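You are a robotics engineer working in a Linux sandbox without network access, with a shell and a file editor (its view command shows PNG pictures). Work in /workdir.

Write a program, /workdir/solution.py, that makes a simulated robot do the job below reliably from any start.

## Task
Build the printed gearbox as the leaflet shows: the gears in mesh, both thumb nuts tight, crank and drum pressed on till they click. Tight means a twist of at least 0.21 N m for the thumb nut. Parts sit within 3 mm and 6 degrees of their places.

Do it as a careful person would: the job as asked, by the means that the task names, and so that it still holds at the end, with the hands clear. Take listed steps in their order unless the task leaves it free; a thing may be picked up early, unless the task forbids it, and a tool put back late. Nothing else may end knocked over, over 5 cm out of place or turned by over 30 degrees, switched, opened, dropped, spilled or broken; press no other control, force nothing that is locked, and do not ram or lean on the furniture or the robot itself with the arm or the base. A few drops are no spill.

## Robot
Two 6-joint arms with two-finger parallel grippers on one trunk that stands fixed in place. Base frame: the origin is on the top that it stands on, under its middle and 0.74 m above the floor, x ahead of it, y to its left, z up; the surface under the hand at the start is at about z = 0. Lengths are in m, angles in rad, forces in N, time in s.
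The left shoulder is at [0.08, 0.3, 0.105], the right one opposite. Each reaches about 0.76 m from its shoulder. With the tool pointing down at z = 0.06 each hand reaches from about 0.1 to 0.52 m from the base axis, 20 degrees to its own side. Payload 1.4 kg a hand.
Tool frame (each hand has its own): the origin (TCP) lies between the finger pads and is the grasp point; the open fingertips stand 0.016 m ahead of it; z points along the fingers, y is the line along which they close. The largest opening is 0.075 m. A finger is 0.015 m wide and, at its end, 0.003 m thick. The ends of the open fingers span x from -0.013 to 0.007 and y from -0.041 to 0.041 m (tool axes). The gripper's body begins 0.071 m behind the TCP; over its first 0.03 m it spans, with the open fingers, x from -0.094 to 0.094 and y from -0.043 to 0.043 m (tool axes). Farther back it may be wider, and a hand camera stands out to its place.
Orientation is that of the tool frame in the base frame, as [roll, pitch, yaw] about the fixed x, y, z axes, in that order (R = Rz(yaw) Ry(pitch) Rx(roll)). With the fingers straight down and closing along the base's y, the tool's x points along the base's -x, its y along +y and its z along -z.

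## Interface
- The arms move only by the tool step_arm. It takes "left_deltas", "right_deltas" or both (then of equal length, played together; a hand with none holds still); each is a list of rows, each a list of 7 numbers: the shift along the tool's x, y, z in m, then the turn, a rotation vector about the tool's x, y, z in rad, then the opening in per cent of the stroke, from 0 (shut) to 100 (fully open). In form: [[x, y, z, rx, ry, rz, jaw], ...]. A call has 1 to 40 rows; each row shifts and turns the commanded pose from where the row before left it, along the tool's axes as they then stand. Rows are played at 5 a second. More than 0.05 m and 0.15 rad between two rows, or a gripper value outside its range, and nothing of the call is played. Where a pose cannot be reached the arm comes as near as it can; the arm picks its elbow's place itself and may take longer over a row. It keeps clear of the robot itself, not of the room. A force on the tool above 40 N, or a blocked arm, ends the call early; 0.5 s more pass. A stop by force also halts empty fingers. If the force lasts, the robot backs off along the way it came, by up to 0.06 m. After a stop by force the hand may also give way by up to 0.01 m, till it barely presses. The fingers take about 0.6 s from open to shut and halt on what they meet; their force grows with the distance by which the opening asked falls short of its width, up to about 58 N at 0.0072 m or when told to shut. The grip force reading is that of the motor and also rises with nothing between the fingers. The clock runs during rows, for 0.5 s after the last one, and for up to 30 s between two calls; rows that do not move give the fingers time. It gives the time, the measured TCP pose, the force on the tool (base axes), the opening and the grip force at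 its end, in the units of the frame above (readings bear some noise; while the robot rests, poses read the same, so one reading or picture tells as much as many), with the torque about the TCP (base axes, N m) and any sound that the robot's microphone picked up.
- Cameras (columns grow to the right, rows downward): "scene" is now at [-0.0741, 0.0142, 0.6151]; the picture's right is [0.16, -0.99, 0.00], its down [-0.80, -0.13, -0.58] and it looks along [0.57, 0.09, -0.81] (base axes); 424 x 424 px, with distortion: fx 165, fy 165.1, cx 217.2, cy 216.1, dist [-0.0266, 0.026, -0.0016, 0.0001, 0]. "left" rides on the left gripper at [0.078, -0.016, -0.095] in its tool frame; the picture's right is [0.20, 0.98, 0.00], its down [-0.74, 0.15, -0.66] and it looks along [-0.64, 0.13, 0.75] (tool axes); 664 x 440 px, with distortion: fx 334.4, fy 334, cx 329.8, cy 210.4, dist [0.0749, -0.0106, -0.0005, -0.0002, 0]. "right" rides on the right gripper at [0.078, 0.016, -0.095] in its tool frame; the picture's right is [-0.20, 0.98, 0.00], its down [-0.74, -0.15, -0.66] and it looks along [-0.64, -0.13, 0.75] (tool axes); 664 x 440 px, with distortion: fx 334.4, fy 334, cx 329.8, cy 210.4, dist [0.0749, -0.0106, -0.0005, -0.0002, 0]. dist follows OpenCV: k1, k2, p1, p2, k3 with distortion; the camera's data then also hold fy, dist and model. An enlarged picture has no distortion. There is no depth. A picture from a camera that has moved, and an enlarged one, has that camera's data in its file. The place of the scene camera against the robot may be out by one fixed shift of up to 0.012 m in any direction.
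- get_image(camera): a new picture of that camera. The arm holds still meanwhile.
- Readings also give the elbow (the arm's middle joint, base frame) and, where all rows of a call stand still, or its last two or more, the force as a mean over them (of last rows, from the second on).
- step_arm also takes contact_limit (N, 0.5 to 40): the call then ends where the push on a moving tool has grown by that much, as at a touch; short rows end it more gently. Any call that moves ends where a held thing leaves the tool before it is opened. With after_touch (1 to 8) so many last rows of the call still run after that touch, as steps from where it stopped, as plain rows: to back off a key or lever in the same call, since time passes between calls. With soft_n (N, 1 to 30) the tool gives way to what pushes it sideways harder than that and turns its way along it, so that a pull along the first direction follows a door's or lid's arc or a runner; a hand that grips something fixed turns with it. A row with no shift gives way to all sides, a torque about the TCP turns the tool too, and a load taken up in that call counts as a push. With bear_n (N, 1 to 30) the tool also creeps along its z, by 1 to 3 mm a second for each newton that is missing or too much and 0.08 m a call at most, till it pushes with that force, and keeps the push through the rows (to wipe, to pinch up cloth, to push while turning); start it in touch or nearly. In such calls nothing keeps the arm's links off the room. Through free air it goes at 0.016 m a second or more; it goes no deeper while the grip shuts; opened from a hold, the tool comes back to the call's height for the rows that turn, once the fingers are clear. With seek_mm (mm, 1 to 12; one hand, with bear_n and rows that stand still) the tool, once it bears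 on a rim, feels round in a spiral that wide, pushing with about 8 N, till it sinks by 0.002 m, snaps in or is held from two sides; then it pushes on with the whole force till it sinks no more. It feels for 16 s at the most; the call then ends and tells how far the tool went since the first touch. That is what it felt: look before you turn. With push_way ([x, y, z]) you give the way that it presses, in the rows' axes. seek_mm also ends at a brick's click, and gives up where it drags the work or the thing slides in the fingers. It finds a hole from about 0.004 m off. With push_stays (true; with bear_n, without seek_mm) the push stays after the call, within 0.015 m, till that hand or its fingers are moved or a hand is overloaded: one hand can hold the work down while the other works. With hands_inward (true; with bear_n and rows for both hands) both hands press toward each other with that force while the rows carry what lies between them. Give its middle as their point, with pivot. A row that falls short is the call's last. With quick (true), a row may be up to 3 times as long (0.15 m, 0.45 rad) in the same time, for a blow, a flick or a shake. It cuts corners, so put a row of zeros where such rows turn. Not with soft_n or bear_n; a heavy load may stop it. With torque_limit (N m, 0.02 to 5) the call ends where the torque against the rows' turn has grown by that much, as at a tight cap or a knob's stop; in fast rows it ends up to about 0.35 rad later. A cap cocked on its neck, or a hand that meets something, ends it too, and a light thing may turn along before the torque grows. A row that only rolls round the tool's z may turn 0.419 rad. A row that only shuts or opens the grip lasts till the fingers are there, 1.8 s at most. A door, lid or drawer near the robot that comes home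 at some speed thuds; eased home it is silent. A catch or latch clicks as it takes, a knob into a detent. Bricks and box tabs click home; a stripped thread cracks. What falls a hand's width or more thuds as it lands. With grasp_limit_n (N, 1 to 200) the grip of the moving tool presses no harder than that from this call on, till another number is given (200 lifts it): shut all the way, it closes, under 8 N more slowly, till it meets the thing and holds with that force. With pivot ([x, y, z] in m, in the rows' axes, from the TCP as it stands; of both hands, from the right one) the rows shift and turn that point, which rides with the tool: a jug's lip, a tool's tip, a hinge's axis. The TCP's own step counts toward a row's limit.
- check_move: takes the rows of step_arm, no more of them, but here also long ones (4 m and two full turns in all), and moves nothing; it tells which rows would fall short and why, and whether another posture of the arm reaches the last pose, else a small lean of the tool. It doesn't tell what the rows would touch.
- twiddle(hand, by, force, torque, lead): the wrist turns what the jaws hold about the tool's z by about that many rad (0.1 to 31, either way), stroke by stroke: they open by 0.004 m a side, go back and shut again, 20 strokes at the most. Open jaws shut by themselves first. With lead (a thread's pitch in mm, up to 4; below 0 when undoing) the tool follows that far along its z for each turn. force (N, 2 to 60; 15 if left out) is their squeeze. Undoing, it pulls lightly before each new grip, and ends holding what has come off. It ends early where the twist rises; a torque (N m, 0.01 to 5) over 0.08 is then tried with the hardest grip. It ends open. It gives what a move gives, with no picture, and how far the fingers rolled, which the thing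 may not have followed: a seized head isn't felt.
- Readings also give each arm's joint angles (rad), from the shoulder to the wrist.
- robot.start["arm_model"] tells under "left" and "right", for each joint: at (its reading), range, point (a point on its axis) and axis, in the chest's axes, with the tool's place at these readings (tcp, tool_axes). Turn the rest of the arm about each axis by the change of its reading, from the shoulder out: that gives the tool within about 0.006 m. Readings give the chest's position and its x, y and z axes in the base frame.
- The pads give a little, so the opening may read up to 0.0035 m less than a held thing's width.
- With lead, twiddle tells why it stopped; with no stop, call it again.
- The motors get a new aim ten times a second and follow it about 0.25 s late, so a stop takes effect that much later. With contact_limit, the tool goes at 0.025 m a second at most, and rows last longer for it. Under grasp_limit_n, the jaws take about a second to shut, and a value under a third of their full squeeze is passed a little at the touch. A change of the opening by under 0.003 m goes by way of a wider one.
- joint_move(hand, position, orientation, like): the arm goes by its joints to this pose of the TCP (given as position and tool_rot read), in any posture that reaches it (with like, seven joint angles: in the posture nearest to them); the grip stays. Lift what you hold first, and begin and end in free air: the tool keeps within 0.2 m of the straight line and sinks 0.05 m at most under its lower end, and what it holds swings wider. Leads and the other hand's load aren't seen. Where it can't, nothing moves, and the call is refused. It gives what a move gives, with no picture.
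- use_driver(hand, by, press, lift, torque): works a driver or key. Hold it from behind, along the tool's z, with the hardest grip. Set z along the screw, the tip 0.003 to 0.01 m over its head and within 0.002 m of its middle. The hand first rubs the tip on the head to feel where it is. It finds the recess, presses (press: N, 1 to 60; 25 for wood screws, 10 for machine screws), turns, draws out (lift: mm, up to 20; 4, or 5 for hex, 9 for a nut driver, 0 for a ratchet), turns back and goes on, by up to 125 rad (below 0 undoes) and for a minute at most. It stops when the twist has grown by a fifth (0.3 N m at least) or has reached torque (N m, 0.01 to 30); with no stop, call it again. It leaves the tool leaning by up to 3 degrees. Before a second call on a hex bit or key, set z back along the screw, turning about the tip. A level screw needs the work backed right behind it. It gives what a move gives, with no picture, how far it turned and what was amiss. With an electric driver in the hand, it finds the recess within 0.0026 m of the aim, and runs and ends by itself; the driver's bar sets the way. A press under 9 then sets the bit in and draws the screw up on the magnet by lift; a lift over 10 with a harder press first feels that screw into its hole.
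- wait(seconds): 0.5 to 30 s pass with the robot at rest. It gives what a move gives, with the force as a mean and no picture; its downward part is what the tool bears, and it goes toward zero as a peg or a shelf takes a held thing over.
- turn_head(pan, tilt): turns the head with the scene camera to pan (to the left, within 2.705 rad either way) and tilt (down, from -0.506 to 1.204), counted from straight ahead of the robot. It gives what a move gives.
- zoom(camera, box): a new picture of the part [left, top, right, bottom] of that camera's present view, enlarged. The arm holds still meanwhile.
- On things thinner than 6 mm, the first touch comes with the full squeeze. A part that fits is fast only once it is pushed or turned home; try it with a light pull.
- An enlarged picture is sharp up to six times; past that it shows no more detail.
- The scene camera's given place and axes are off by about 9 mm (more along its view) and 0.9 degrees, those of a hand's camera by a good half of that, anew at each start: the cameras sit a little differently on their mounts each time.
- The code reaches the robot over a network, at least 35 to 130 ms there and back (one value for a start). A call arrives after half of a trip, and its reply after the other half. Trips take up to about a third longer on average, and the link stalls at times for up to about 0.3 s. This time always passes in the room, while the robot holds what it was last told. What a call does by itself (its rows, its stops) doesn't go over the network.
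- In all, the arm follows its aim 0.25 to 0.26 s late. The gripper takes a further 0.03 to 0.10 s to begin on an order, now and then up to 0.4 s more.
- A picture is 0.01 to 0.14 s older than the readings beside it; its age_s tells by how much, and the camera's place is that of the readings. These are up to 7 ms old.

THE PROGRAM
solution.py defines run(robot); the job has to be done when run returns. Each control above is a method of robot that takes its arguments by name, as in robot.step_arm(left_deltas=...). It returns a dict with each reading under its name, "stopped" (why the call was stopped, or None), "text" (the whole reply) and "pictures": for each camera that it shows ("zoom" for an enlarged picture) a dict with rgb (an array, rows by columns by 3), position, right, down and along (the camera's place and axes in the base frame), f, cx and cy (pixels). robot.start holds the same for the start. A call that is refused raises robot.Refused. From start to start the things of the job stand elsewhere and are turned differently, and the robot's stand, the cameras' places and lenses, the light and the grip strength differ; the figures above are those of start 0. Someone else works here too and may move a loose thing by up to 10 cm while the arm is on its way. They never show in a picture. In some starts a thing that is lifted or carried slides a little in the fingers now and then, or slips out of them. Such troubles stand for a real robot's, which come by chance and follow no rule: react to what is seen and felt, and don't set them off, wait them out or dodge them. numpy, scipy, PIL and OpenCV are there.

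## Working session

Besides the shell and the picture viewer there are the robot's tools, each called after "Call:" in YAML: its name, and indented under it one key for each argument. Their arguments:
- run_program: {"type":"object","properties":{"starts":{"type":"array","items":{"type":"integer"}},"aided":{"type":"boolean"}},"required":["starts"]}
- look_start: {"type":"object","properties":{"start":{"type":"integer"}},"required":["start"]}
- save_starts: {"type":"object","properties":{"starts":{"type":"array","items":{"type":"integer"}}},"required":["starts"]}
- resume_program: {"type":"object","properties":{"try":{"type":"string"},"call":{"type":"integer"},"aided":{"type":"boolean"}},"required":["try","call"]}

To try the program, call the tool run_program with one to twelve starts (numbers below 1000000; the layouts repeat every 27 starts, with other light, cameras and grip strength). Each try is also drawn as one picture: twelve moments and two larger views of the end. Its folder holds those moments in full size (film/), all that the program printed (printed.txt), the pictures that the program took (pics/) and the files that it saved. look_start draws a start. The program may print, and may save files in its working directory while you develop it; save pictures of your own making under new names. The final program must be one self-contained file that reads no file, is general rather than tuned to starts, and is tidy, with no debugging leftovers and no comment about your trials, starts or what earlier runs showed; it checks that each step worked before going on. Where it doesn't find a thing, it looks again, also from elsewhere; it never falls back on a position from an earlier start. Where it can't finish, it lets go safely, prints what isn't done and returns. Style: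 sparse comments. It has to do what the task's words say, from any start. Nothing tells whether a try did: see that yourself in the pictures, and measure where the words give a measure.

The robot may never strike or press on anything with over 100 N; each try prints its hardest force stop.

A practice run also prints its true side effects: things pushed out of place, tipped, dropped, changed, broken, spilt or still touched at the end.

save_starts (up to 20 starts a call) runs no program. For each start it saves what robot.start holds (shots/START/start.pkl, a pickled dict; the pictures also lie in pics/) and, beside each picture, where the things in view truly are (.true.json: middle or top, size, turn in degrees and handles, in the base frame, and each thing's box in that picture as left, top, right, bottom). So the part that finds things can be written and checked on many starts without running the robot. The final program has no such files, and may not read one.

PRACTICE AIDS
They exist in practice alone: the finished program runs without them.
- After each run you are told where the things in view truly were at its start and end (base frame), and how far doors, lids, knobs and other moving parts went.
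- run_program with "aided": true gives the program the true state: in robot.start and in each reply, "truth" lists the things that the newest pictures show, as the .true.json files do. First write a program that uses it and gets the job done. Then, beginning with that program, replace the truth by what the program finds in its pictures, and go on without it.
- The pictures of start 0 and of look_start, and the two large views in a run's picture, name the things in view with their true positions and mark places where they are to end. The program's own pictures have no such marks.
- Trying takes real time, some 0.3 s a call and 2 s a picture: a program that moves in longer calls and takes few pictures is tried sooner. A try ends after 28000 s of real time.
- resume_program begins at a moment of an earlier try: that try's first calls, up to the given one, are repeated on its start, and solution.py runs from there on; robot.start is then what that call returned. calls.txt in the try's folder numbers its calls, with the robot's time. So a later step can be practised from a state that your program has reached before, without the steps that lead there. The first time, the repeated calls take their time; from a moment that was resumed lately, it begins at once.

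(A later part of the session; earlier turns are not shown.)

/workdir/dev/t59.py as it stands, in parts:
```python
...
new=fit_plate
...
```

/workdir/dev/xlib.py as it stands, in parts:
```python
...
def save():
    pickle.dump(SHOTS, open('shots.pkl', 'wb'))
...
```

Call:
run_program:
  starts: [187,188,189,190,191,192,193,194,195,196,197,198]
  aided: false

```text
start 187: the program ran to its end; ended at 1116 s after 672 calls; force stops 0; side effects: none; picture: runs/053_start187/film.png
truly, at the start (base frame, m): gearbox base middle [0.32, 0.08, 0.033], turned -87.0 degrees; pillar middle [0.084, -0.12, 0.017], turned -18.0 degrees; pillar middle [0.377, -0.107, 0.017], turned 125.0 degrees; pillar middle [0.474, -0.206, 0.017], turned -28.0 degrees; pillar middle [0.288, -0.233, 0.017], turned 98.0 degrees; short spacer middle [0.107, -0.187, 0.006], turned 102.0 degrees; long spacer middle [0.174, -0.143, 0.011], turned 34.0 degrees; double gear middle [0.372, 0.323, 0.011], turned 78.0 degrees; double gear middle [0.1, 0.155, 0.011], turned 145.0 degrees; input pinion middle [0.443, -0.113, 0.028], turned -61.0 degrees; output gear middle [0.196, -0.046, 0.017], turned -172.0 degrees; gearbox cover middle [0.425, 0.05, 0.004], turned -89.0 degrees; thumb nut middle [0.588, -0.095, 0.007], turned -87.0 degrees; thumb nut middle [0.273, -0.142, 0.007], turned -160.0 degrees; crank middle [0.264, 0.349, 0.015], turned 61.0 degrees; winding drum middle [0.225, 0.125, 0.009], turned 60.0 degrees
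truly, at the end (base frame, m): gearbox base middle [0.32, 0.08, 0.033], turned -86.0 degrees; double gear middle [0.319, 0.099, 0.023], turned -14.0 degrees; double gear middle [0.321, 0.061, 0.034], turned 111.0 degrees; input pinion middle [0.316, 0.137, 0.04], turned -160.0 degrees; output gear middle [0.323, 0.023, 0.051], turned -167.0 degrees; gearbox cover middle [0.32, 0.08, 0.05], turned -86.0 degrees; thumb nut middle [0.344, -0.024, 0.061], turned -120.0 degrees; thumb nut middle [0.296, 0.183, 0.061], turned -162.0 degrees; crank middle [0.317, 0.124, 0.073], turned -87.0 degrees; winding drum middle [0.323, 0.023, 0.067], turned -32.0 degrees; new hot end middle [0.305, -0.33, 0.007], turned -90.0 degrees; burnt hot end middle [0.435, -0.365, 0.007], turned -90.0 degrees; print head stand middle [0.315, -0.475, 0.026], turned -90.0 degrees
The thumb nut is tight at 0.50 N m.
The thumb nut is tight at 0.52 N m.
The crank has clicked.
The winding drum has clicked.
The gearbox is built.

start 188: the program ran to its end; ended at 1143 s after 714 calls; force stops 0; side effects: none; picture: runs/053_start188/film.png
truly, at the start (base frame, m): gearbox base middle [0.298, 0.065, 0.033], turned -89.0 degrees; pillar middle [0.209, 0.142, 0.017], turned 60.0 degrees; pillar middle [0.497, -0.17, 0.017], turned 32.0 degrees; pillar middle [0.233, -0.091, 0.017], turned 165.0 degrees; pillar middle [0.277, -0.155, 0.017], turned 153.0 degrees; short spacer middle [0.133, 0.143, 0.006], turned -94.0 degrees; short spacer middle [0.072, -0.084, 0.006], turned 156.0 degrees; long spacer middle [0.538, -0.103, 0.011], turned -8.0 degrees; double gear middle [0.18, 0.287, 0.011], turned 21.0 degrees; double gear middle [0.315, 0.351, 0.011], turned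 -64.0 degrees; input pinion middle [0.497, 0.103, 0.028], turned -7.0 degrees; output gear middle [0.423, 0.191, 0.017], turned 54.0 degrees; gearbox cover middle [0.408, 0.012, 0.004], turned -85.0 degrees; thumb nut middle [0.296, -0.11, 0.007], turned 2.0 degrees; thumb nut middle [0.484, -0.043, 0.007], turned -138.0 degrees; crank middle [0.459, 0.298, 0.015], turned -72.0 degrees
truly, at the end (base frame, m): gearbox base middle [0.3, 0.065, 0.033], turned -90.0 degrees; double gear middle [0.3, 0.084, 0.023], turned -132.0 degrees; input pinion middle [0.301, 0.123, 0.04], turned -43.0 degrees; output gear middle [0.3, 0.008, 0.051], turned 69.0 degrees; gearbox cover middle [0.3, 0.065, 0.05], turned -90.0 degrees; thumb nut middle [0.284, 0.171, 0.061], turned -23.0 degrees; thumb nut middle [0.317, -0.04, 0.061], turned -118.0 degrees; crank middle [0.301, 0.11, 0.073], turned -90.0 degrees; winding drum middle [0.3, 0.008, 0.067], turned 99.0 degrees; new hot end middle [0.305, -0.33, 0.007], turned -90.0 degrees; print head stand middle [0.315, -0.475, 0.026], turned -90.0 degrees; burnt hot end middle [0.435, -0.365, 0.007], turned -90.0 degrees
Setback: the fingers missed the cover.
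Setback: the thumb nut does not go on.
The thumb nut is tight at 0.51 N m.
The thumb nut is tight at 0.49 N m.
The crank has clicked.
The winding drum has clicked.
The gearbox is built.

start 189: the program ran to its end; ended at 1228 s after 719 calls; force stops 0; side effects: none; picture: runs/053_start189/film.png
truly, at the start (base frame, m): gearbox base middle [0.308, 0.067, 0.033], turned -85.0 degrees; pillar middle [0.174, -0.022, 0.017], turned 95.0 degrees; pillar middle [0.492, -0.255, 0.017], turned 125.0 degrees; pillar middle [0.276, -0.111, 0.017], turned -2.0 degrees; pillar middle [0.343, -0.207, 0.017], turned 146.0 degrees; short spacer middle [0.208, -0.254, 0.006], turned 43.0 degrees; short spacer middle [0.287, -0.231, 0.006], turned 118.0 degrees; long spacer middle [0.387, -0.148, 0.011], turned 50.0 degrees; double gear middle [0.205, 0.237, 0.011], turned -8.0 degrees; double gear middle [0.098, 0.067, 0.011], turned 64.0 degrees; output gear middle [0.227, 0.329, 0.017], turned -158.0 degrees; gearbox cover middle [0.43, 0.08, 0.004], turned 81.0 degrees; thumb nut middle [0.568, -0.228, 0.007], turned 61.0 degrees; thumb nut middle [0.523, -0.107, 0.007], turned -130.0 degrees; crank middle [0.281, 0.263, 0.015], turned 4.0 degrees; winding drum middle [0.414, 0.249, 0.009], turned 68.0 degrees
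truly, at the end (base frame, m): gearbox base middle [0.308, 0.067, 0.033], turned -85.0 degrees; pillar middle [0.282, 0.17, 0.029], turned 98.0 degrees; pillar middle [0.3, -0.039, 0.029], turned -140.0 degrees; double gear middle [0.31, 0.048, 0.034], turned -106.0 degrees; double gear middle [0.306, 0.086, 0.023], turned 29.0 degrees; output gear middle [0.313, 0.01, 0.051], turned -111.0 degrees; gearbox cover middle [0.308, 0.068, 0.05], turned 95.0 degrees; thumb nut middle [0.282, 0.17, 0.061], turned 68.0 degrees; thumb nut middle [0.334, -0.036, 0.061], turned -146.0 degrees; crank middle [0.304, 0.112, 0.073], turned -85.0 degrees; winding drum middle [0.313, 0.01, 0.067], turned 146.0 degrees; new hot end middle [0.305, -0.33, 0.007], turned -90.0 degrees; print head stand middle [0.315, -0.475, 0.026], turned -90.0 degrees; burnt hot end middle [0.435, -0.365, 0.007], turned -90.0 degrees
The thumb nut is tight at 0.50 N m.
The thumb nut is tight at 0.54 N m.
The crank has clicked.
The winding drum has clicked.
The gearbox is built.

start 190: the program ran to its end; ended at 1065 s after 640 calls; force stops 0; side effects: none; picture: runs/053_start190/film.png
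truly, at the start (base frame, m): gearbox base middle [0.332, 0.017, 0.033], turned -90.0 degrees; pillar middle [0.616, -0.148, 0.017], turned -19.0 degrees; pillar middle [0.242, -0.146, 0.017], turned -123.0 degrees; pillar middle [0.218, 0.081, 0.017], turned -164.0 degrees; pillar middle [0.415, -0.246, 0.017], turned -179.0 degrees; long spacer middle [0.257, -0.203, 0.011], turned 49.0 degrees; double gear middle [0.32, 0.286, 0.011], turned 116.0 degrees; double gear middle [0.444, 0.29, 0.011], turned -171.0 degrees; input pinion middle [0.338, 0.36, 0.028], turned 152.0 degrees; output gear middle [0.183, 0.315, 0.017], turned 73.0 degrees; gearbox cover middle [0.422, 0.062, 0.004], turned -90.0 degrees; thumb nut middle [0.535, -0.141, 0.007], turned -10.0 degrees; thumb nut middle [0.089, -0.14, 0.007], turned 108.0 degrees; crank middle [0.288, 0.205, 0.015], turned 140.0 degrees; burnt hot end middle [0.435, -0.365, 0.007], turned -90.0 degrees; new hot end middle [0.305, -0.33, 0.007], turned -90.0 degrees
truly, at the end (base frame, m): gearbox base middle [0.332, 0.017, 0.033], turned -90.0 degrees; pillar middle [0.315, -0.089, 0.029], turned -118.0 degrees; double gear middle [0.332, 0.036, 0.023], turned 12.0 degrees; double gear middle [0.332, -0.002, 0.034], turned 111.0 degrees; input pinion middle [0.333, 0.074, 0.04], turned 138.0 degrees; output gear middle [0.332, -0.04, 0.051], turned 79.0 degrees; gearbox cover middle [0.333, 0.017, 0.05], turned -90.0 degrees; thumb nut middle [0.349, -0.088, 0.061], turned 26.0 degrees; thumb nut middle [0.316, 0.122, 0.061], turned 137.0 degrees; crank middle [0.333, 0.062, 0.073], turned -90.0 degrees; winding drum middle [0.332, -0.04, 0.067], turned -81.0 degrees; new hot end middle [0.305, -0.33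, 0.007], turned -90.0 degrees; print head stand middle [0.315, -0.475, 0.026], turned -90.0 degrees; burnt hot end middle [0.435, -0.365, 0.007], turned -90.0 degrees
The thumb nut is tight at 0.73 N m.
The thumb nut is tight at 0.57 N m.
The crank has clicked.
The winding drum has clicked.
The gearbox is built.

start 191: the program ran to its end; ended at 1072 s after 632 calls; force stops 0; side effects: none; picture: runs/053_start191/film.png
truly, at the start (base frame, m): gearbox base middle [0.333, 0.077, 0.033], turned -84.0 degrees; pillar middle [0.275, -0.078, 0.017], turned -20.0 degrees; pillar middle [0.399, -0.097, 0.017], turned -90.0 degrees; pillar middle [0.397, -0.182, 0.017], turned 123.0 degrees; pillar middle [0.467, -0.264, 0.017], turned -180.0 degrees; long spacer middle [0.34, -0.253, 0.011], turned -157.0 degrees; double gear middle [0.225, 0.373, 0.011], turned -79.0 degrees; double gear middle [0.443, 0.387, 0.011], turned 58.0 degrees; input pinion middle [0.492, 0.199, 0.028], turned -80.0 degrees; output gear middle [0.194, 0.102, 0.017], turned 0.0 degrees; gearbox cover middle [0.469, 0.0, 0.004], turned -87.0 degrees; thumb nut middle [0.237, -0.159, 0.007], turned 132.0 degrees; thumb nut middle [0.328, -0.151, 0.007], turned -124.0 degrees; crank middle [0.384, 0.257, 0.015], turned 121.0 degrees; winding drum middle [0.114, 0.176, 0.009], turned -75.0 degrees; burnt hot end middle [0.435, -0.365, 0.007], turned -90.0 degrees
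truly, at the end (base frame, m): gearbox base middle [0.334, 0.077, 0.033], turned -84.0 degrees; double gear middle [0.332, 0.096, 0.023], turned -126.0 degrees; double gear middle [0.335, 0.058, 0.034], turned 153.0 degrees; input pinion middle [0.328, 0.133, 0.04], turned 0.0 degrees; output gear middle [0.339, 0.02, 0.051], turned -5.0 degrees; gearbox cover middle [0.334, 0.077, 0.05], turned -84.0 degrees; thumb nut middle [0.306, 0.179, 0.061], turned -90.0 degrees; thumb nut middle [0.361, -0.026, 0.061], turned 133.0 degrees; crank middle [0.329, 0.121, 0.073], turned -84.0 degrees; winding drum middle [0.339, 0.02, 0.067], turned -12.0 degrees; new hot end middle [0.305, -0.33, 0.007], turned -90.0 degrees; print head stand middle [0.315, -0.475, 0.026], turned -90.0 degrees; burnt hot end middle [0.435, -0.365, 0.007], turned -90.0 degrees
The thumb nut is tight at 0.48 N m.
The thumb nut is tight at 0.56 N m.
The crank has clicked.
The winding drum has clicked.
The gearbox is built.

start 192: the program ran to its end; ended at 1093 s after 640 calls; force stops 0; side effects: none; picture: runs/053_start192/film.png
truly, at the start (base frame, m): gearbox base middle [0.308, 0.159, 0.033], turned -98.0 degrees; pillar middle [0.32, -0.175, 0.017], turned -85.0 degrees; pillar middle [0.149, 0.27, 0.017], turned 113.0 degrees; pillar middle [0.244, -0.015, 0.017], turned 67.0 degrees; pillar middle [0.504, 0.141, 0.017], turned -30.0 degrees; short spacer middle [0.34, -0.033, 0.006], turned -106.0 degrees; short spacer middle [0.517, -0.156, 0.006], turned 152.0 degrees; long spacer middle [0.497, 0.219, 0.011], turned -109.0 degrees; double gear middle [0.244, 0.359, 0.011], turned 67.0 degrees; input pinion middle [0.319, 0.376, 0.028], turned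 147.0 degrees; output gear middle [0.396, 0.449, 0.017], turned -91.0 degrees; gearbox cover middle [0.43, 0.135, 0.004], turned -90.0 degrees; thumb nut middle [0.289, -0.019, 0.007], turned 41.0 degrees; thumb nut middle [0.184, 0.051, 0.007], turned 39.0 degrees; crank middle [0.495, 0.307, 0.015], turned 109.0 degrees; winding drum middle [0.433, 0.375, 0.009], turned 92.0 degrees
truly, at the end (base frame, m): gearbox base middle [0.308, 0.159, 0.033], turned -98.0 degrees; pillar middle [0.276, 0.057, 0.029], turned -39.0 degrees; pillar middle [0.306, 0.265, 0.029], turned 58.0 degrees; pillar middle [0.34, 0.26, 0.029], turned 44.0 degrees; long spacer middle [0.299, 0.102, 0.023], turned 8.0 degrees; double gear middle [0.305, 0.14, 0.034], turned -138.0 degrees; double gear middle [0.311, 0.177, 0.023], turned -90.0 degrees; input pinion middle [0.316, 0.215, 0.04], turned 105.0 degrees; output gear middle [0.299, 0.102, 0.051], turned -24.0 degrees; gearbox cover middle [0.308, 0.158, 0.05], turned -98.0 degrees; thumb nut middle [0.306, 0.265, 0.061], turned 56.0 degrees; thumb nut middle [0.309, 0.052, 0.061], turned 119.0 degrees; crank middle [0.314, 0.203, 0.073], turned -98.0 degrees; winding drum middle [0.299, 0.102, 0.067], turned 52.0 degrees; new hot end middle [0.305, -0.23, 0.007], turned -90.0 degrees; print head stand middle [0.315, -0.375, 0.026], turned -90.0 degrees
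Setback: the long spacer is not where it was.
The thumb nut is tight at 0.46 N m.
The thumb nut is tight at 0.50 N m.
The crank has clicked.
The winding drum has clicked.
The gearbox is built.

start 193: the program ran to its end; ended at 980 s after 583 calls; force stops 0; side effects: none; picture: runs/053_start193/film.png
truly, at the start (base frame, m): gearbox base middle [0.328, 0.04, 0.033], turned -84.0 degrees; pillar middle [0.478, -0.211, 0.017], turned 126.0 degrees; pillar middle [0.154, -0.032, 0.017], turned -119.0 degrees; pillar middle [0.067, -0.083, 0.017], turned 66.0 degrees; pillar middle [0.124, -0.196, 0.017], turned 93.0 degrees; long spacer middle [0.304, -0.125, 0.011], turned 65.0 degrees; double gear middle [0.211, -0.013, 0.011], turned -94.0 degrees; double gear middle [0.271, 0.346, 0.011], turned -170.0 degrees; input pinion middle [0.224, 0.162, 0.028], turned -36.0 degrees; output gear middle [0.324, 0.261, 0.017], turned -92.0 degrees; gearbox cover middle [0.459, 0.09, 0.004], turned -87.0 degrees; thumb nut middle [0.149, 0.012, 0.007], turned -96.0 degrees; thumb nut middle [0.365, -0.174, 0.007], turned -129.0 degrees; crank middle [0.193, 0.075, 0.015], turned -104.0 degrees; winding drum middle [0.436, 0.263, 0.009], turned 24.0 degrees; burnt hot end middle [0.435, -0.365, 0.007], turned -90.0 degrees
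truly, at the end (base frame, m): gearbox base middle [0.328, 0.04, 0.033], turned -84.0 degrees; pillar middle [0.322, -0.067, 0.029], turned -122.0 degrees; double gear middle [0.33, 0.021, 0.034], turned -66.0 degrees; double gear middle [0.327, 0.059, 0.023], turned 132.0 degrees; output gear middle [0.334, -0.017, 0.051], turned -21.0 degrees; gearbox cover middle [0.329, 0.04, 0.05], turned -84.0 degrees; thumb nut middle [0.301, 0.142, 0.061], turned -54.0 degrees; thumb nut middle [0.356, -0.063, 0.061], turned -109.0 degrees; crank middle [0.324, 0.084, 0.073], turned -84.0 degrees; winding drum middle [0.334, -0.017, 0.067], turned -6.0 degrees; new hot end middle [0.305, -0.33, 0.007], turned -90.0 degrees; burnt hot end middle [0.435, -0.365, 0.007], turned -90.0 degrees; print head stand middle [0.315, -0.475, 0.026], turned -90.0 degrees
The thumb nut is tight at 0.55 N m.
The thumb nut is tight at 0.49 N m.
The crank has clicked.
The winding drum has clicked.
The gearbox is built.

start 194: the program ran to its end; ended at 1045 s after 624 calls; force stops 0; side effects: none; picture: runs/053_start194/film.png
truly, at the start (base frame, m): gearbox base middle [0.286, 0.081, 0.033], turned -88.0 degrees; pillar middle [0.479, -0.109, 0.017], turned -140.0 degrees; pillar middle [0.251, -0.148, 0.017], turned 178.0 degrees; pillar middle [0.434, -0.12, 0.017], turned 170.0 degrees; pillar middle [0.12, -0.046, 0.017], turned 57.0 degrees; short spacer middle [0.291, -0.098, 0.006], turned 24.0 degrees; short spacer middle [0.399, -0.204, 0.006], turned -74.0 degrees; long spacer middle [0.368, -0.096, 0.011], turned -22.0 degrees; double gear middle [0.382, 0.448, 0.011], turned -175.0 degrees; double gear middle [0.122, 0.081, 0.011], turned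 145.0 degrees; output gear middle [0.366, 0.346, 0.017], turned 25.0 degrees; gearbox cover middle [0.409, 0.12, 0.004], turned -77.0 degrees; thumb nut middle [0.502, -0.067, 0.007], turned 86.0 degrees; thumb nut middle [0.082, -0.113, 0.007], turned 166.0 degrees; winding drum middle [0.445, 0.327, 0.009], turned 35.0 degrees; burnt hot end middle [0.385, -0.315, 0.007], turned -90.0 degrees
truly, at the end (base frame, m): gearbox base middle [0.287, 0.081, 0.033], turned -88.0 degrees; pillar middle [0.274, -0.025, 0.029], turned -111.0 degrees; double gear middle [0.287, 0.062, 0.034], turned 6.0 degrees; double gear middle [0.286, 0.1, 0.023], turned 122.0 degrees; output gear middle [0.289, 0.024, 0.051], turned 46.0 degrees; gearbox cover middle [0.287, 0.082, 0.05], turned -88.0 degrees; thumb nut middle [0.308, -0.023, 0.061], turned 53.0 degrees; thumb nut middle [0.265, 0.185, 0.061], turned 108.0 degrees; crank middle [0.285, 0.126, 0.073], turned -87.0 degrees; winding drum middle [0.289, 0.024, 0.067], turned -76.0 degrees; new hot end middle [0.255, -0.28, 0.007], turned -90.0 degrees; print head stand middle [0.265, -0.425, 0.026], turned -90.0 degrees; burnt hot end middle [0.385, -0.315, 0.007], turned -90.0 degrees; cooling fan middle [0.395, -0.4, 0.005], turned -90.0 degrees; gearbox leaflet middle [0.584, 0.225, 0.133], turned -90.0 degrees; clamp nut middle [0.395, -0.47, 0.007], turned -90.0 degrees
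The thumb nut is tight at 0.63 N m.
The thumb nut is tight at 0.54 N m.
The crank has clicked.
The winding drum has clicked.
The gearbox is built.

start 195: the program ran to its end; ended at 1219 s after 680 calls; force stops 0; side effects: none; picture: runs/053_start195/film.png
truly, at the start (base frame, m): gearbox base middle [0.399, 0.055, 0.033], turned 44.0 degrees; pillar middle [0.553, -0.111, 0.017], turned 116.0 degrees; pillar middle [0.22, -0.177, 0.017], turned -157.0 degrees; pillar middle [0.303, -0.273, 0.017], turned 115.0 degrees; pillar middle [0.487, -0.149, 0.017], turned 120.0 degrees; short spacer middle [0.434, -0.144, 0.006], turned -159.0 degrees; short spacer middle [0.202, -0.248, 0.006], turned 136.0 degrees; long spacer middle [0.164, -0.188, 0.011], turned 0.0 degrees; double gear middle [0.456, 0.233, 0.011], turned -35.0 degrees; double gear middle [0.226, 0.25, 0.011], turned 110.0 degrees; input pinion middle [0.376, 0.29, 0.028], turned 136.0 degrees; output gear middle [0.253, 0.373, 0.017], turned 123.0 degrees; gearbox cover middle [0.168, 0.05, 0.004], turned 123.0 degrees; thumb nut middle [0.293, -0.21, 0.007], turned -3.0 degrees; thumb nut middle [0.382, -0.179, 0.007], turned -33.0 degrees; crank middle [0.282, -0.131, 0.015], turned 173.0 degrees
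truly, at the end (base frame, m): gearbox base middle [0.399, 0.055, 0.033], turned 44.0 degrees; double gear middle [0.412, 0.069, 0.034], turned -156.0 degrees; double gear middle [0.385, 0.042, 0.023], turned 122.0 degrees; input pinion middle [0.358, 0.016, 0.04], turned 105.0 degrees; output gear middle [0.44, 0.095, 0.051], turned 37.0 degrees; gearbox cover middle [0.399, 0.056, 0.05], turned 44.0 degrees; thumb nut middle [0.462, 0.14, 0.061], turned -55.0 degrees; thumb nut middle [0.335, -0.03, 0.061], turned -36.0 degrees; crank middle [0.367, 0.024, 0.073], turned 44.0 degrees; winding drum middle [0.44, 0.095, 0.067], turned 50.0 degrees; new hot end middle [0.305, -0.33, 0.007], turned -90.0 degrees; burnt hot end middle [0.435, -0.365, 0.007], turned -90.0 degrees; print head stand middle [0.315, -0.475, 0.026], turned -90.0 degrees
The thumb nut is tight at 0.50 N m.
The thumb nut is tight at 0.55 N m.
The crank has clicked.
The winding drum has clicked.
The gearbox is built.

start 196: the program ran to its end; ended at 946 s after 573 calls; force stops 0; side effects: none; picture: runs/053_start196/film.png
truly, at the start (base frame, m): gearbox base middle [0.334, 0.058, 0.033], turned -88.0 degrees; pillar middle [0.164, -0.028, 0.017], turned 106.0 degrees; pillar middle [0.191, -0.132, 0.017], turned 108.0 degrees; pillar middle [0.387, -0.307, 0.017], turned -79.0 degrees; pillar middle [0.422, -0.288, 0.017], turned 174.0 degrees; short spacer middle [0.446, -0.241, 0.006], turned 68.0 degrees; short spacer middle [0.505, -0.15, 0.006], turned -2.0 degrees; long spacer middle [0.443, -0.104, 0.011], turned -162.0 degrees; double gear middle [0.215, 0.123, 0.011], turned -81.0 degrees; double gear middle [0.281, 0.256, 0.011], turned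 166.0 degrees; input pinion middle [0.201, 0.048, 0.028], turned 120.0 degrees; output gear middle [0.427, 0.251, 0.017], turned -172.0 degrees; gearbox cover middle [0.456, 0.061, 0.004], turned -94.0 degrees; thumb nut middle [0.234, -0.161, 0.007], turned 0.0 degrees; thumb nut middle [0.376, -0.135, 0.007], turned -57.0 degrees; crank middle [0.357, 0.249, 0.015], turned -119.0 degrees
truly, at the end (base frame, m): gearbox base middle [0.334, 0.058, 0.033], turned -88.0 degrees; pillar middle [0.313, 0.162, 0.029], turned 119.0 degrees; pillar middle [0.321, -0.048, 0.029], turned -135.0 degrees; double gear middle [0.333, 0.077, 0.023], turned -88.0 degrees; double gear middle [0.335, 0.039, 0.034], turned 110.0 degrees; output gear middle [0.336, 0.001, 0.051], turned -80.0 degrees; gearbox cover middle [0.334, 0.058, 0.05], turned -88.0 degrees; thumb nut middle [0.313, 0.162, 0.061], turned 8.0 degrees; thumb nut middle [0.355, -0.046, 0.061], turned -54.0 degrees; crank middle [0.332, 0.103, 0.073], turned -88.0 degrees; winding drum middle [0.336, 0.001, 0.067], turned 88.0 degrees; new hot end middle [0.305, -0.33, 0.007], turned -90.0 degrees; print head stand middle [0.315, -0.475, 0.026], turned -90.0 degrees; burnt hot end middle [0.435, -0.365, 0.007], turned -90.0 degrees
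Setback: the long spacer is not where it was.
The thumb nut is tight at 0.49 N m.
The thumb nut is tight at 0.53 N m.
The crank has clicked.
The winding drum has clicked.
The gearbox is built.

start 197: the program ran to its end; ended at 992 s after 579 calls; force stops 0; side effects: none; picture: runs/053_start197/film.png
truly, at the start (base frame, m): gearbox base middle [0.321, 0.183, 0.033], turned -87.0 degrees; pillar middle [0.344, 0.015, 0.017], turned -152.0 degrees; pillar middle [0.415, -0.073, 0.017], turned -178.0 degrees; pillar middle [0.173, -0.024, 0.017], turned -162.0 degrees; pillar middle [0.426, -0.193, 0.017], turned -158.0 degrees; long spacer middle [0.188, -0.106, 0.011], turned 152.0 degrees; double gear middle [0.183, 0.301, 0.011], turned -61.0 degrees; input pinion middle [0.429, 0.489, 0.028], turned -95.0 degrees; output gear middle [0.203, 0.118, 0.017], turned -55.0 degrees; gearbox cover middle [0.453, 0.162, 0.004], turned -81.0 degrees; thumb nut middle [0.383, -0.119, 0.007], turned 54.0 degrees; thumb nut middle [0.356, -0.042, 0.007], turned 1.0 degrees; crank middle [0.384, 0.408, 0.015], turned 28.0 degrees; burnt hot end middle [0.435, -0.265, 0.007], turned -90.0 degrees; cooling fan middle [0.445, -0.35, 0.005], turned -90.0 degrees; print head stand middle [0.315, -0.375, 0.026], turned -90.0 degrees
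truly, at the end (base frame, m): gearbox base middle [0.321, 0.183, 0.033], turned -87.0 degrees; double gear middle [0.322, 0.164, 0.034], turned -177.0 degrees; double gear middle [0.32, 0.202, 0.023], turned 57.0 degrees; input pinion middle [0.318, 0.24, 0.04], turned 19.0 degrees; output gear middle [0.324, 0.126, 0.051], turned 66.0 degrees; gearbox cover middle [0.321, 0.183, 0.05], turned -87.0 degrees; thumb nut middle [0.343, 0.079, 0.061], turned 67.0 degrees; thumb nut middle [0.299, 0.287, 0.061], turned 10.0 degrees; crank middle [0.318, 0.228, 0.073], turned -89.0 degrees; winding drum middle [0.324, 0.126, 0.067], turned -171.0 degrees; print head stand middle [0.315, -0.375, 0.026], turned -90.0 degrees; new hot end middle [0.305, -0.23, 0.007], turned -90.0 degrees; burnt hot end middle [0.435, -0.265, 0.007], turned -90.0 degrees; cooling fan middle [0.445, -0.35, 0.005], turned -90.0 degrees; clamp nut middle [0.445, -0.42, 0.007], turned -90.0 degrees
The thumb nut is tight at 0.48 N m.
The thumb nut is tight at 0.50 N m.
The crank has clicked.
The winding drum has clicked.
The gearbox is built.

start 198: the program ran to its end; ended at 1276 s after 788 calls; force stops 0; side effects: none; picture: runs/053_start198/film.png
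truly, at the start (base frame, m): gearbox base middle [0.289, 0.114, 0.033], turned -97.0 degrees; pillar middle [0.095, 0.075, 0.017], turned -168.0 degrees; pillar middle [0.528, -0.03, 0.017], turned -163.0 degrees; pillar middle [0.243, -0.097, 0.017], turned 173.0 degrees; pillar middle [0.391, 0.209, 0.017], turned -166.0 degrees; long spacer middle [0.098, 0.024, 0.011], turned 55.0 degrees; double gear middle [0.158, 0.314, 0.011], turned -28.0 degrees; double gear middle [0.173, 0.175, 0.011], turned 55.0 degrees; input pinion middle [0.153, 0.085, 0.028], turned -49.0 degrees; output gear middle [0.275, 0.402, 0.017], turned 53.0 degrees; gearbox cover middle [0.401, -0.067, 0.004], turned -91.0 degrees; thumb nut middle [0.149, -0.101, 0.007], turned -17.0 degrees; thumb nut middle [0.353, -0.266, 0.007], turned 169.0 degrees; crank middle [0.25, 0.327, 0.015], turned -28.0 degrees; winding drum middle [0.387, 0.341, 0.009], turned 127.0 degrees; burnt hot end middle [0.385, -0.315, 0.007], turned -90.0 degrees
truly, at the end (base frame, m): gearbox base middle [0.289, 0.114, 0.033], turned -97.0 degrees; pillar middle [0.318, 0.216, 0.029], turned -166.0 degrees; double gear middle [0.287, 0.095, 0.034], turned 173.0 degrees; double gear middle [0.291, 0.133, 0.023], turned 83.0 degrees; output gear middle [0.282, 0.057, 0.051], turned 75.0 degrees; gearbox cover middle [0.289, 0.114, 0.05], turned -97.0 degrees; thumb nut middle [0.284, 0.22, 0.061], turned -37.0 degrees; thumb nut middle [0.294, 0.007, 0.061], turned 32.0 degrees; crank middle [0.294, 0.159, 0.073], turned -97.0 degrees; winding drum middle [0.282, 0.057, 0.067], turned 78.0 degrees; new hot end middle [0.255, -0.28, 0.007], turned -90.0 degrees; burnt hot end middle [0.386, -0.315,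 0.007], turned -88.0 degrees; print head stand middle [0.265, -0.425, 0.026], turned -90.0 degrees; cooling fan middle [0.395, -0.4, 0.005], turned -90.0 degrees; clamp nut middle [0.395, -0.47, 0.007], turned -90.0 degrees; gearbox leaflet middle [0.576, 0.211, 0.133], turned -89.0 degrees
Setback: the pillar slipped out of the fingers.
The thumb nut is tight at 0.49 N m.
Setback: the thumb nut slipped out of the fingers.
The thumb nut is tight at 0.50 N m.
The crank has clicked.
The winding drum has clicked.
The gearbox is built.
```

```bash
cd /workdir; python3 - <<'E'
import glob
from PIL import Image, ImageDraw
ims=[]
for s in range(187,199):
    f=sorted(glob.glob(f'runs/053_start{s}/pics/*.png'))[-2]
    im=Image.open(f).convert('RGB'); im=im.resize((500,int(500*im.height/im.width)),Image.LANCZOS)
    ImageDraw.Draw(im).text((3,3),f'{s} {f.split("/")[-1]}',fill=(255,255,0)); ims.append(im)
w,h=ims[0].size
M=Image.new('RGB',(3*w,4*h))
for k,i in enumerate(ims): M.paste(i,((k%3)*w,(k//3)*h))
M.save('/tmp/end053.png')
import numpy as np
R={187:((320,80,-86),(320,80,-86),[(344,-24),(296,183)],(317,124,-87),(323,23)),
188:((300,65,-90),(300,65,-90),[(284,171),(317,-40)],(301,110,-90),(300,8)),
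189:((308,67,-85),(308,68,95),[(282,170),(334,-36)],(304,112,-85),(313,10)),
190:((332,17,-90),(333,17,-90),[(349,-88),(316,122)],(333,62,-90),(332,-40)),
191:((334,77,-84),(334,77,-84),[(306,179),(361,-26)],(329,121,-84),(339,20)),
192:((308,159,-98),(308,158,-98),[(306,265),(309,52)],(314,203,-98),(299,102)),
193:((328,40,-84),(329,40,-84),[(301,142),(356,-63)],(324,84,-84),(334,-17)),
194:((287,81,-88),(287,82,-88),[(308,-23),(265,185)],(285,126,-87),(289,24)),
195:((399,55,44),(399,56,44),[(462,140),(335,-30)],(367,24,44),(440,95)),
196:((334,58,-88),(334,58,-88),[(313,162),(355,-46)],(332,103,-88),(336,1)),
197:((321,183,-87),(321,183,-87),[(343,79),(299,287)],(318,228,-89),(324,126)),
198:((289,114,-97),(289,114,-97),[(284,220),(294,7)],(294,159,-97),(282,57))}
for s,(b,c,n,k,d) in R.items():
    a=np.radians(b[2]); M=np.array([[np.cos(a),np.sin(a)],[-np.sin(a),np.cos(a)]]); L=lambda p:M@(np.array(p[:2])-b[:2])
    e=[np.hypot(*L(c)),*[min(np.hypot(*(L(p)-q)) for q in ((105.15,17),(-105.15,-17))) for p in n],np.hypot(*(L(k)-(-57.15+11.9,0))),np.hypot(*(L(d)-(57.15,0)))]
    print(s,np.round(e,1),'crank deg',k[2]-b[2],'cover deg',(c[2]-b[2]+90)%180-90)
E
md5sum solution.py dev/final_052.py runs/053_start198/solution.py; grep -n "#" solution.py | cut -c1-150
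```

```text
187 [0.  0.4 0.8 1.2 1. ] crank deg -1 cover deg 0
188 [0.  1.3 0.2 1.  0.1] crank deg 0 cover deg 0
189 [1.  0.3 0.3 0.1 0.1] crank deg 0 cover deg 0
190 [1.  0.2 1.  1.  0.1] crank deg 0 cover deg 0
191 [0.  0.8 0.9 1.  1. ] crank deg 0 cover deg 0
192 [1.  0.5 1.3 0.9 1.1] crank deg 0 cover deg 0
193 [1.  1.2 0.2 1.2 0.2] crank deg 0 cover deg 0
194 [1.  0.6 1.4 0.5 0.1] crank deg 1 cover deg 0
195 [1.  0.9 0.3 0.7 0.3] crank deg 0 cover deg 0
196 [0.  0.6 0.6 0.5 0.1] crank deg 0 cover deg 0
197 [0.  0.5 0.5 0.7 0.1] crank deg -2 cover deg 0
198 [0.  1.  1.1 0.5 0.3] crank deg 0 cover deg 0
47b0a1f302b40d9f28b3c1864650a926  solution.py
47b0a1f302b40d9f28b3c1864650a926  dev/final_052.py
47b0a1f302b40d9f28b3c1864650a926  runs/053_start198/solution.py
158:# The log chroma (R/G, B/G) of each material against that of the table.
467:        # A white tube hardly stands out from the table, but its bore does from its top.
902:# The turns (degrees) at which a part is sought from afar, and those from which its fit is begun again.
906:# These look the same from either end, but the drum clicks only one way up.
910:# These have much the same silhouette when turned over about this height.
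1105:# Upright cylinders around each part: offset along its x, radius, height.
1117:# The camera mast and the arms' feet, with the room that the robot keeps from them.
1215:# How a part is gripped: its width there, the height of the fingertips above its bottom, the offset along its x, and the yaws.
1220:# Holds of a steeply tilted hand, which serve only to bring a part out of a tight place.
1223:# Holds on a part that has fallen; their height is that of the middle of the pads.
1228:# For a part that is let go: up to which lean it falls upright, up to which on its side, and the leans of its other rests.
1448:# The leaflet's order: the part, its pin or post, and the height of its seat (for a nut, where its thread takes).
1519:            # Under its cover the base is known only from near by.
1595:            # Before anything pale only its edges tell; they are looked for at the likely points.
1737:                # An arm that is stretched out may be far from the height that it reads.
1755:# How a part may be let go over the table: its lean and its height.
1758:# after: what it costs to bring the part to its seat in each of the grasps.
1779:            # A gap of the wheel has to face a tooth of the pinion that drives it.
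2000:# Where a hole may lie from where it was seen.
2022:            # It hides the base, which shows best when it lies on the camera's side.
2080:            # It sinks too little to go by sight, so the top of the post is felt first.
```

View /tmp/end053.png

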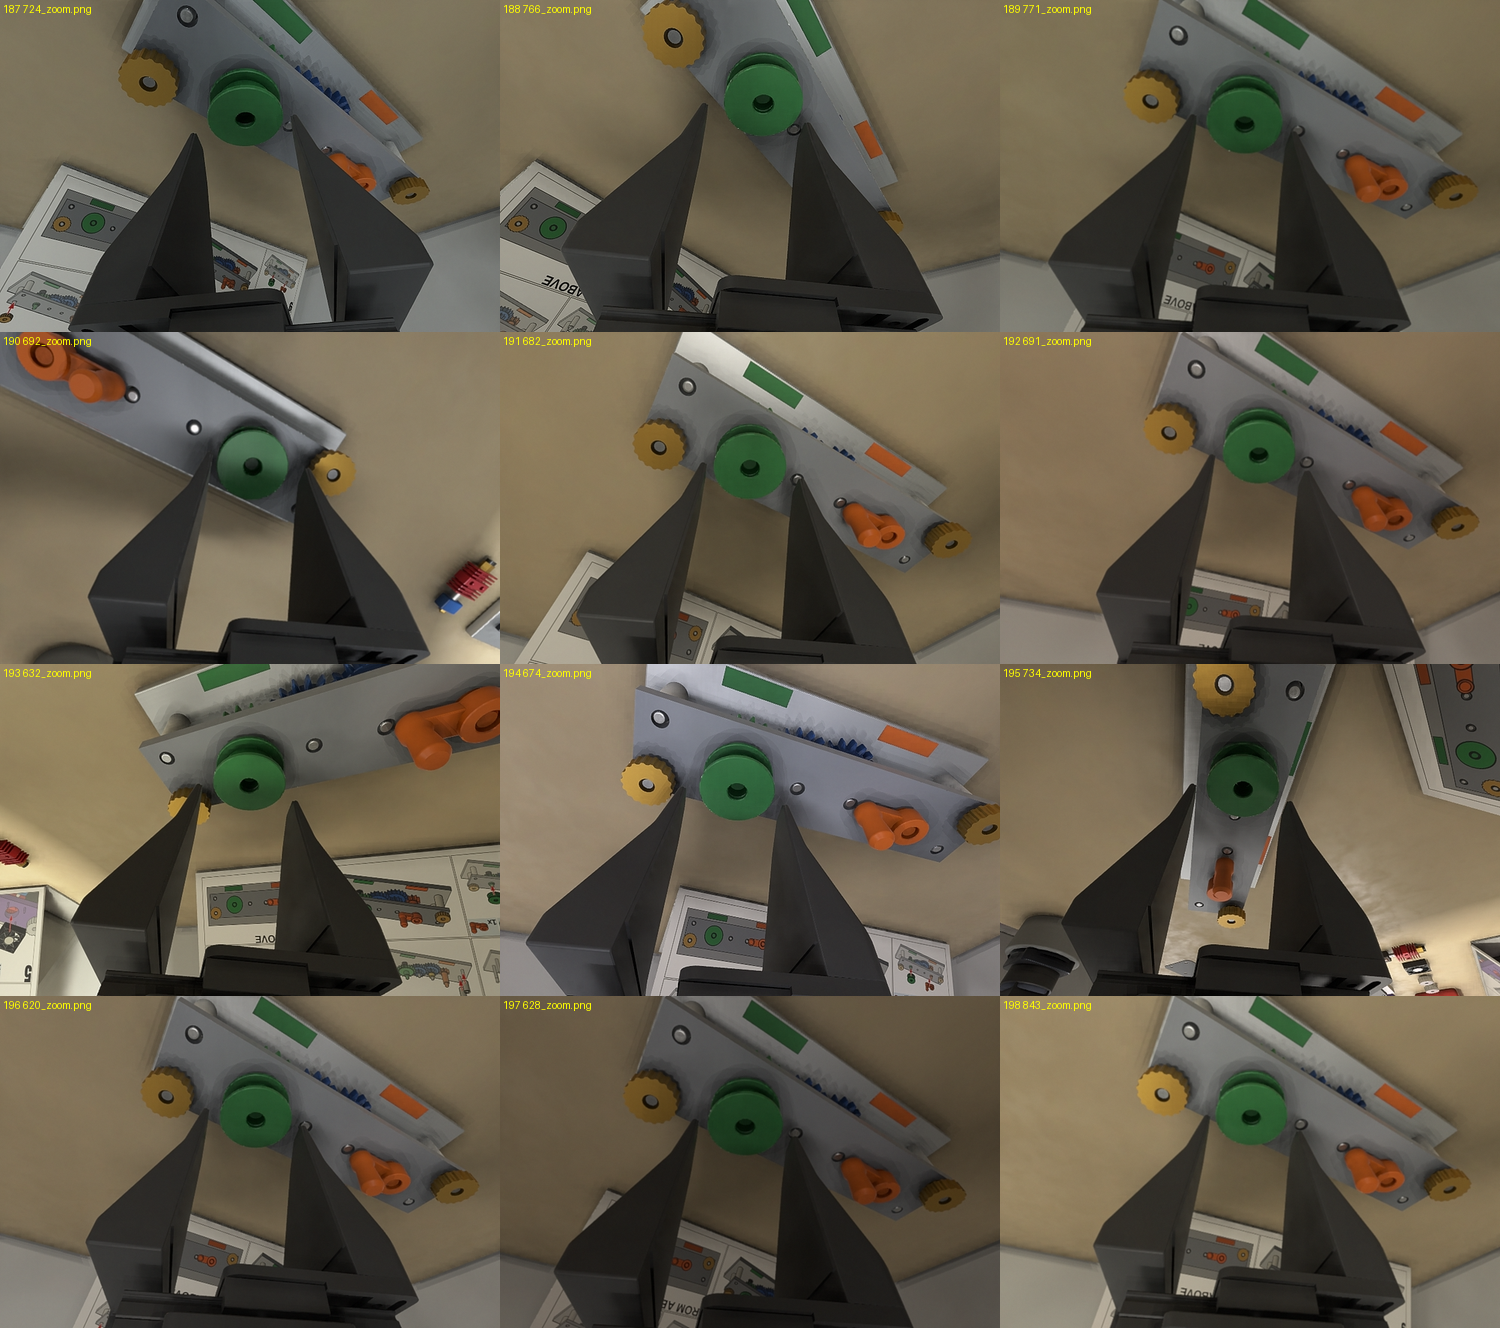

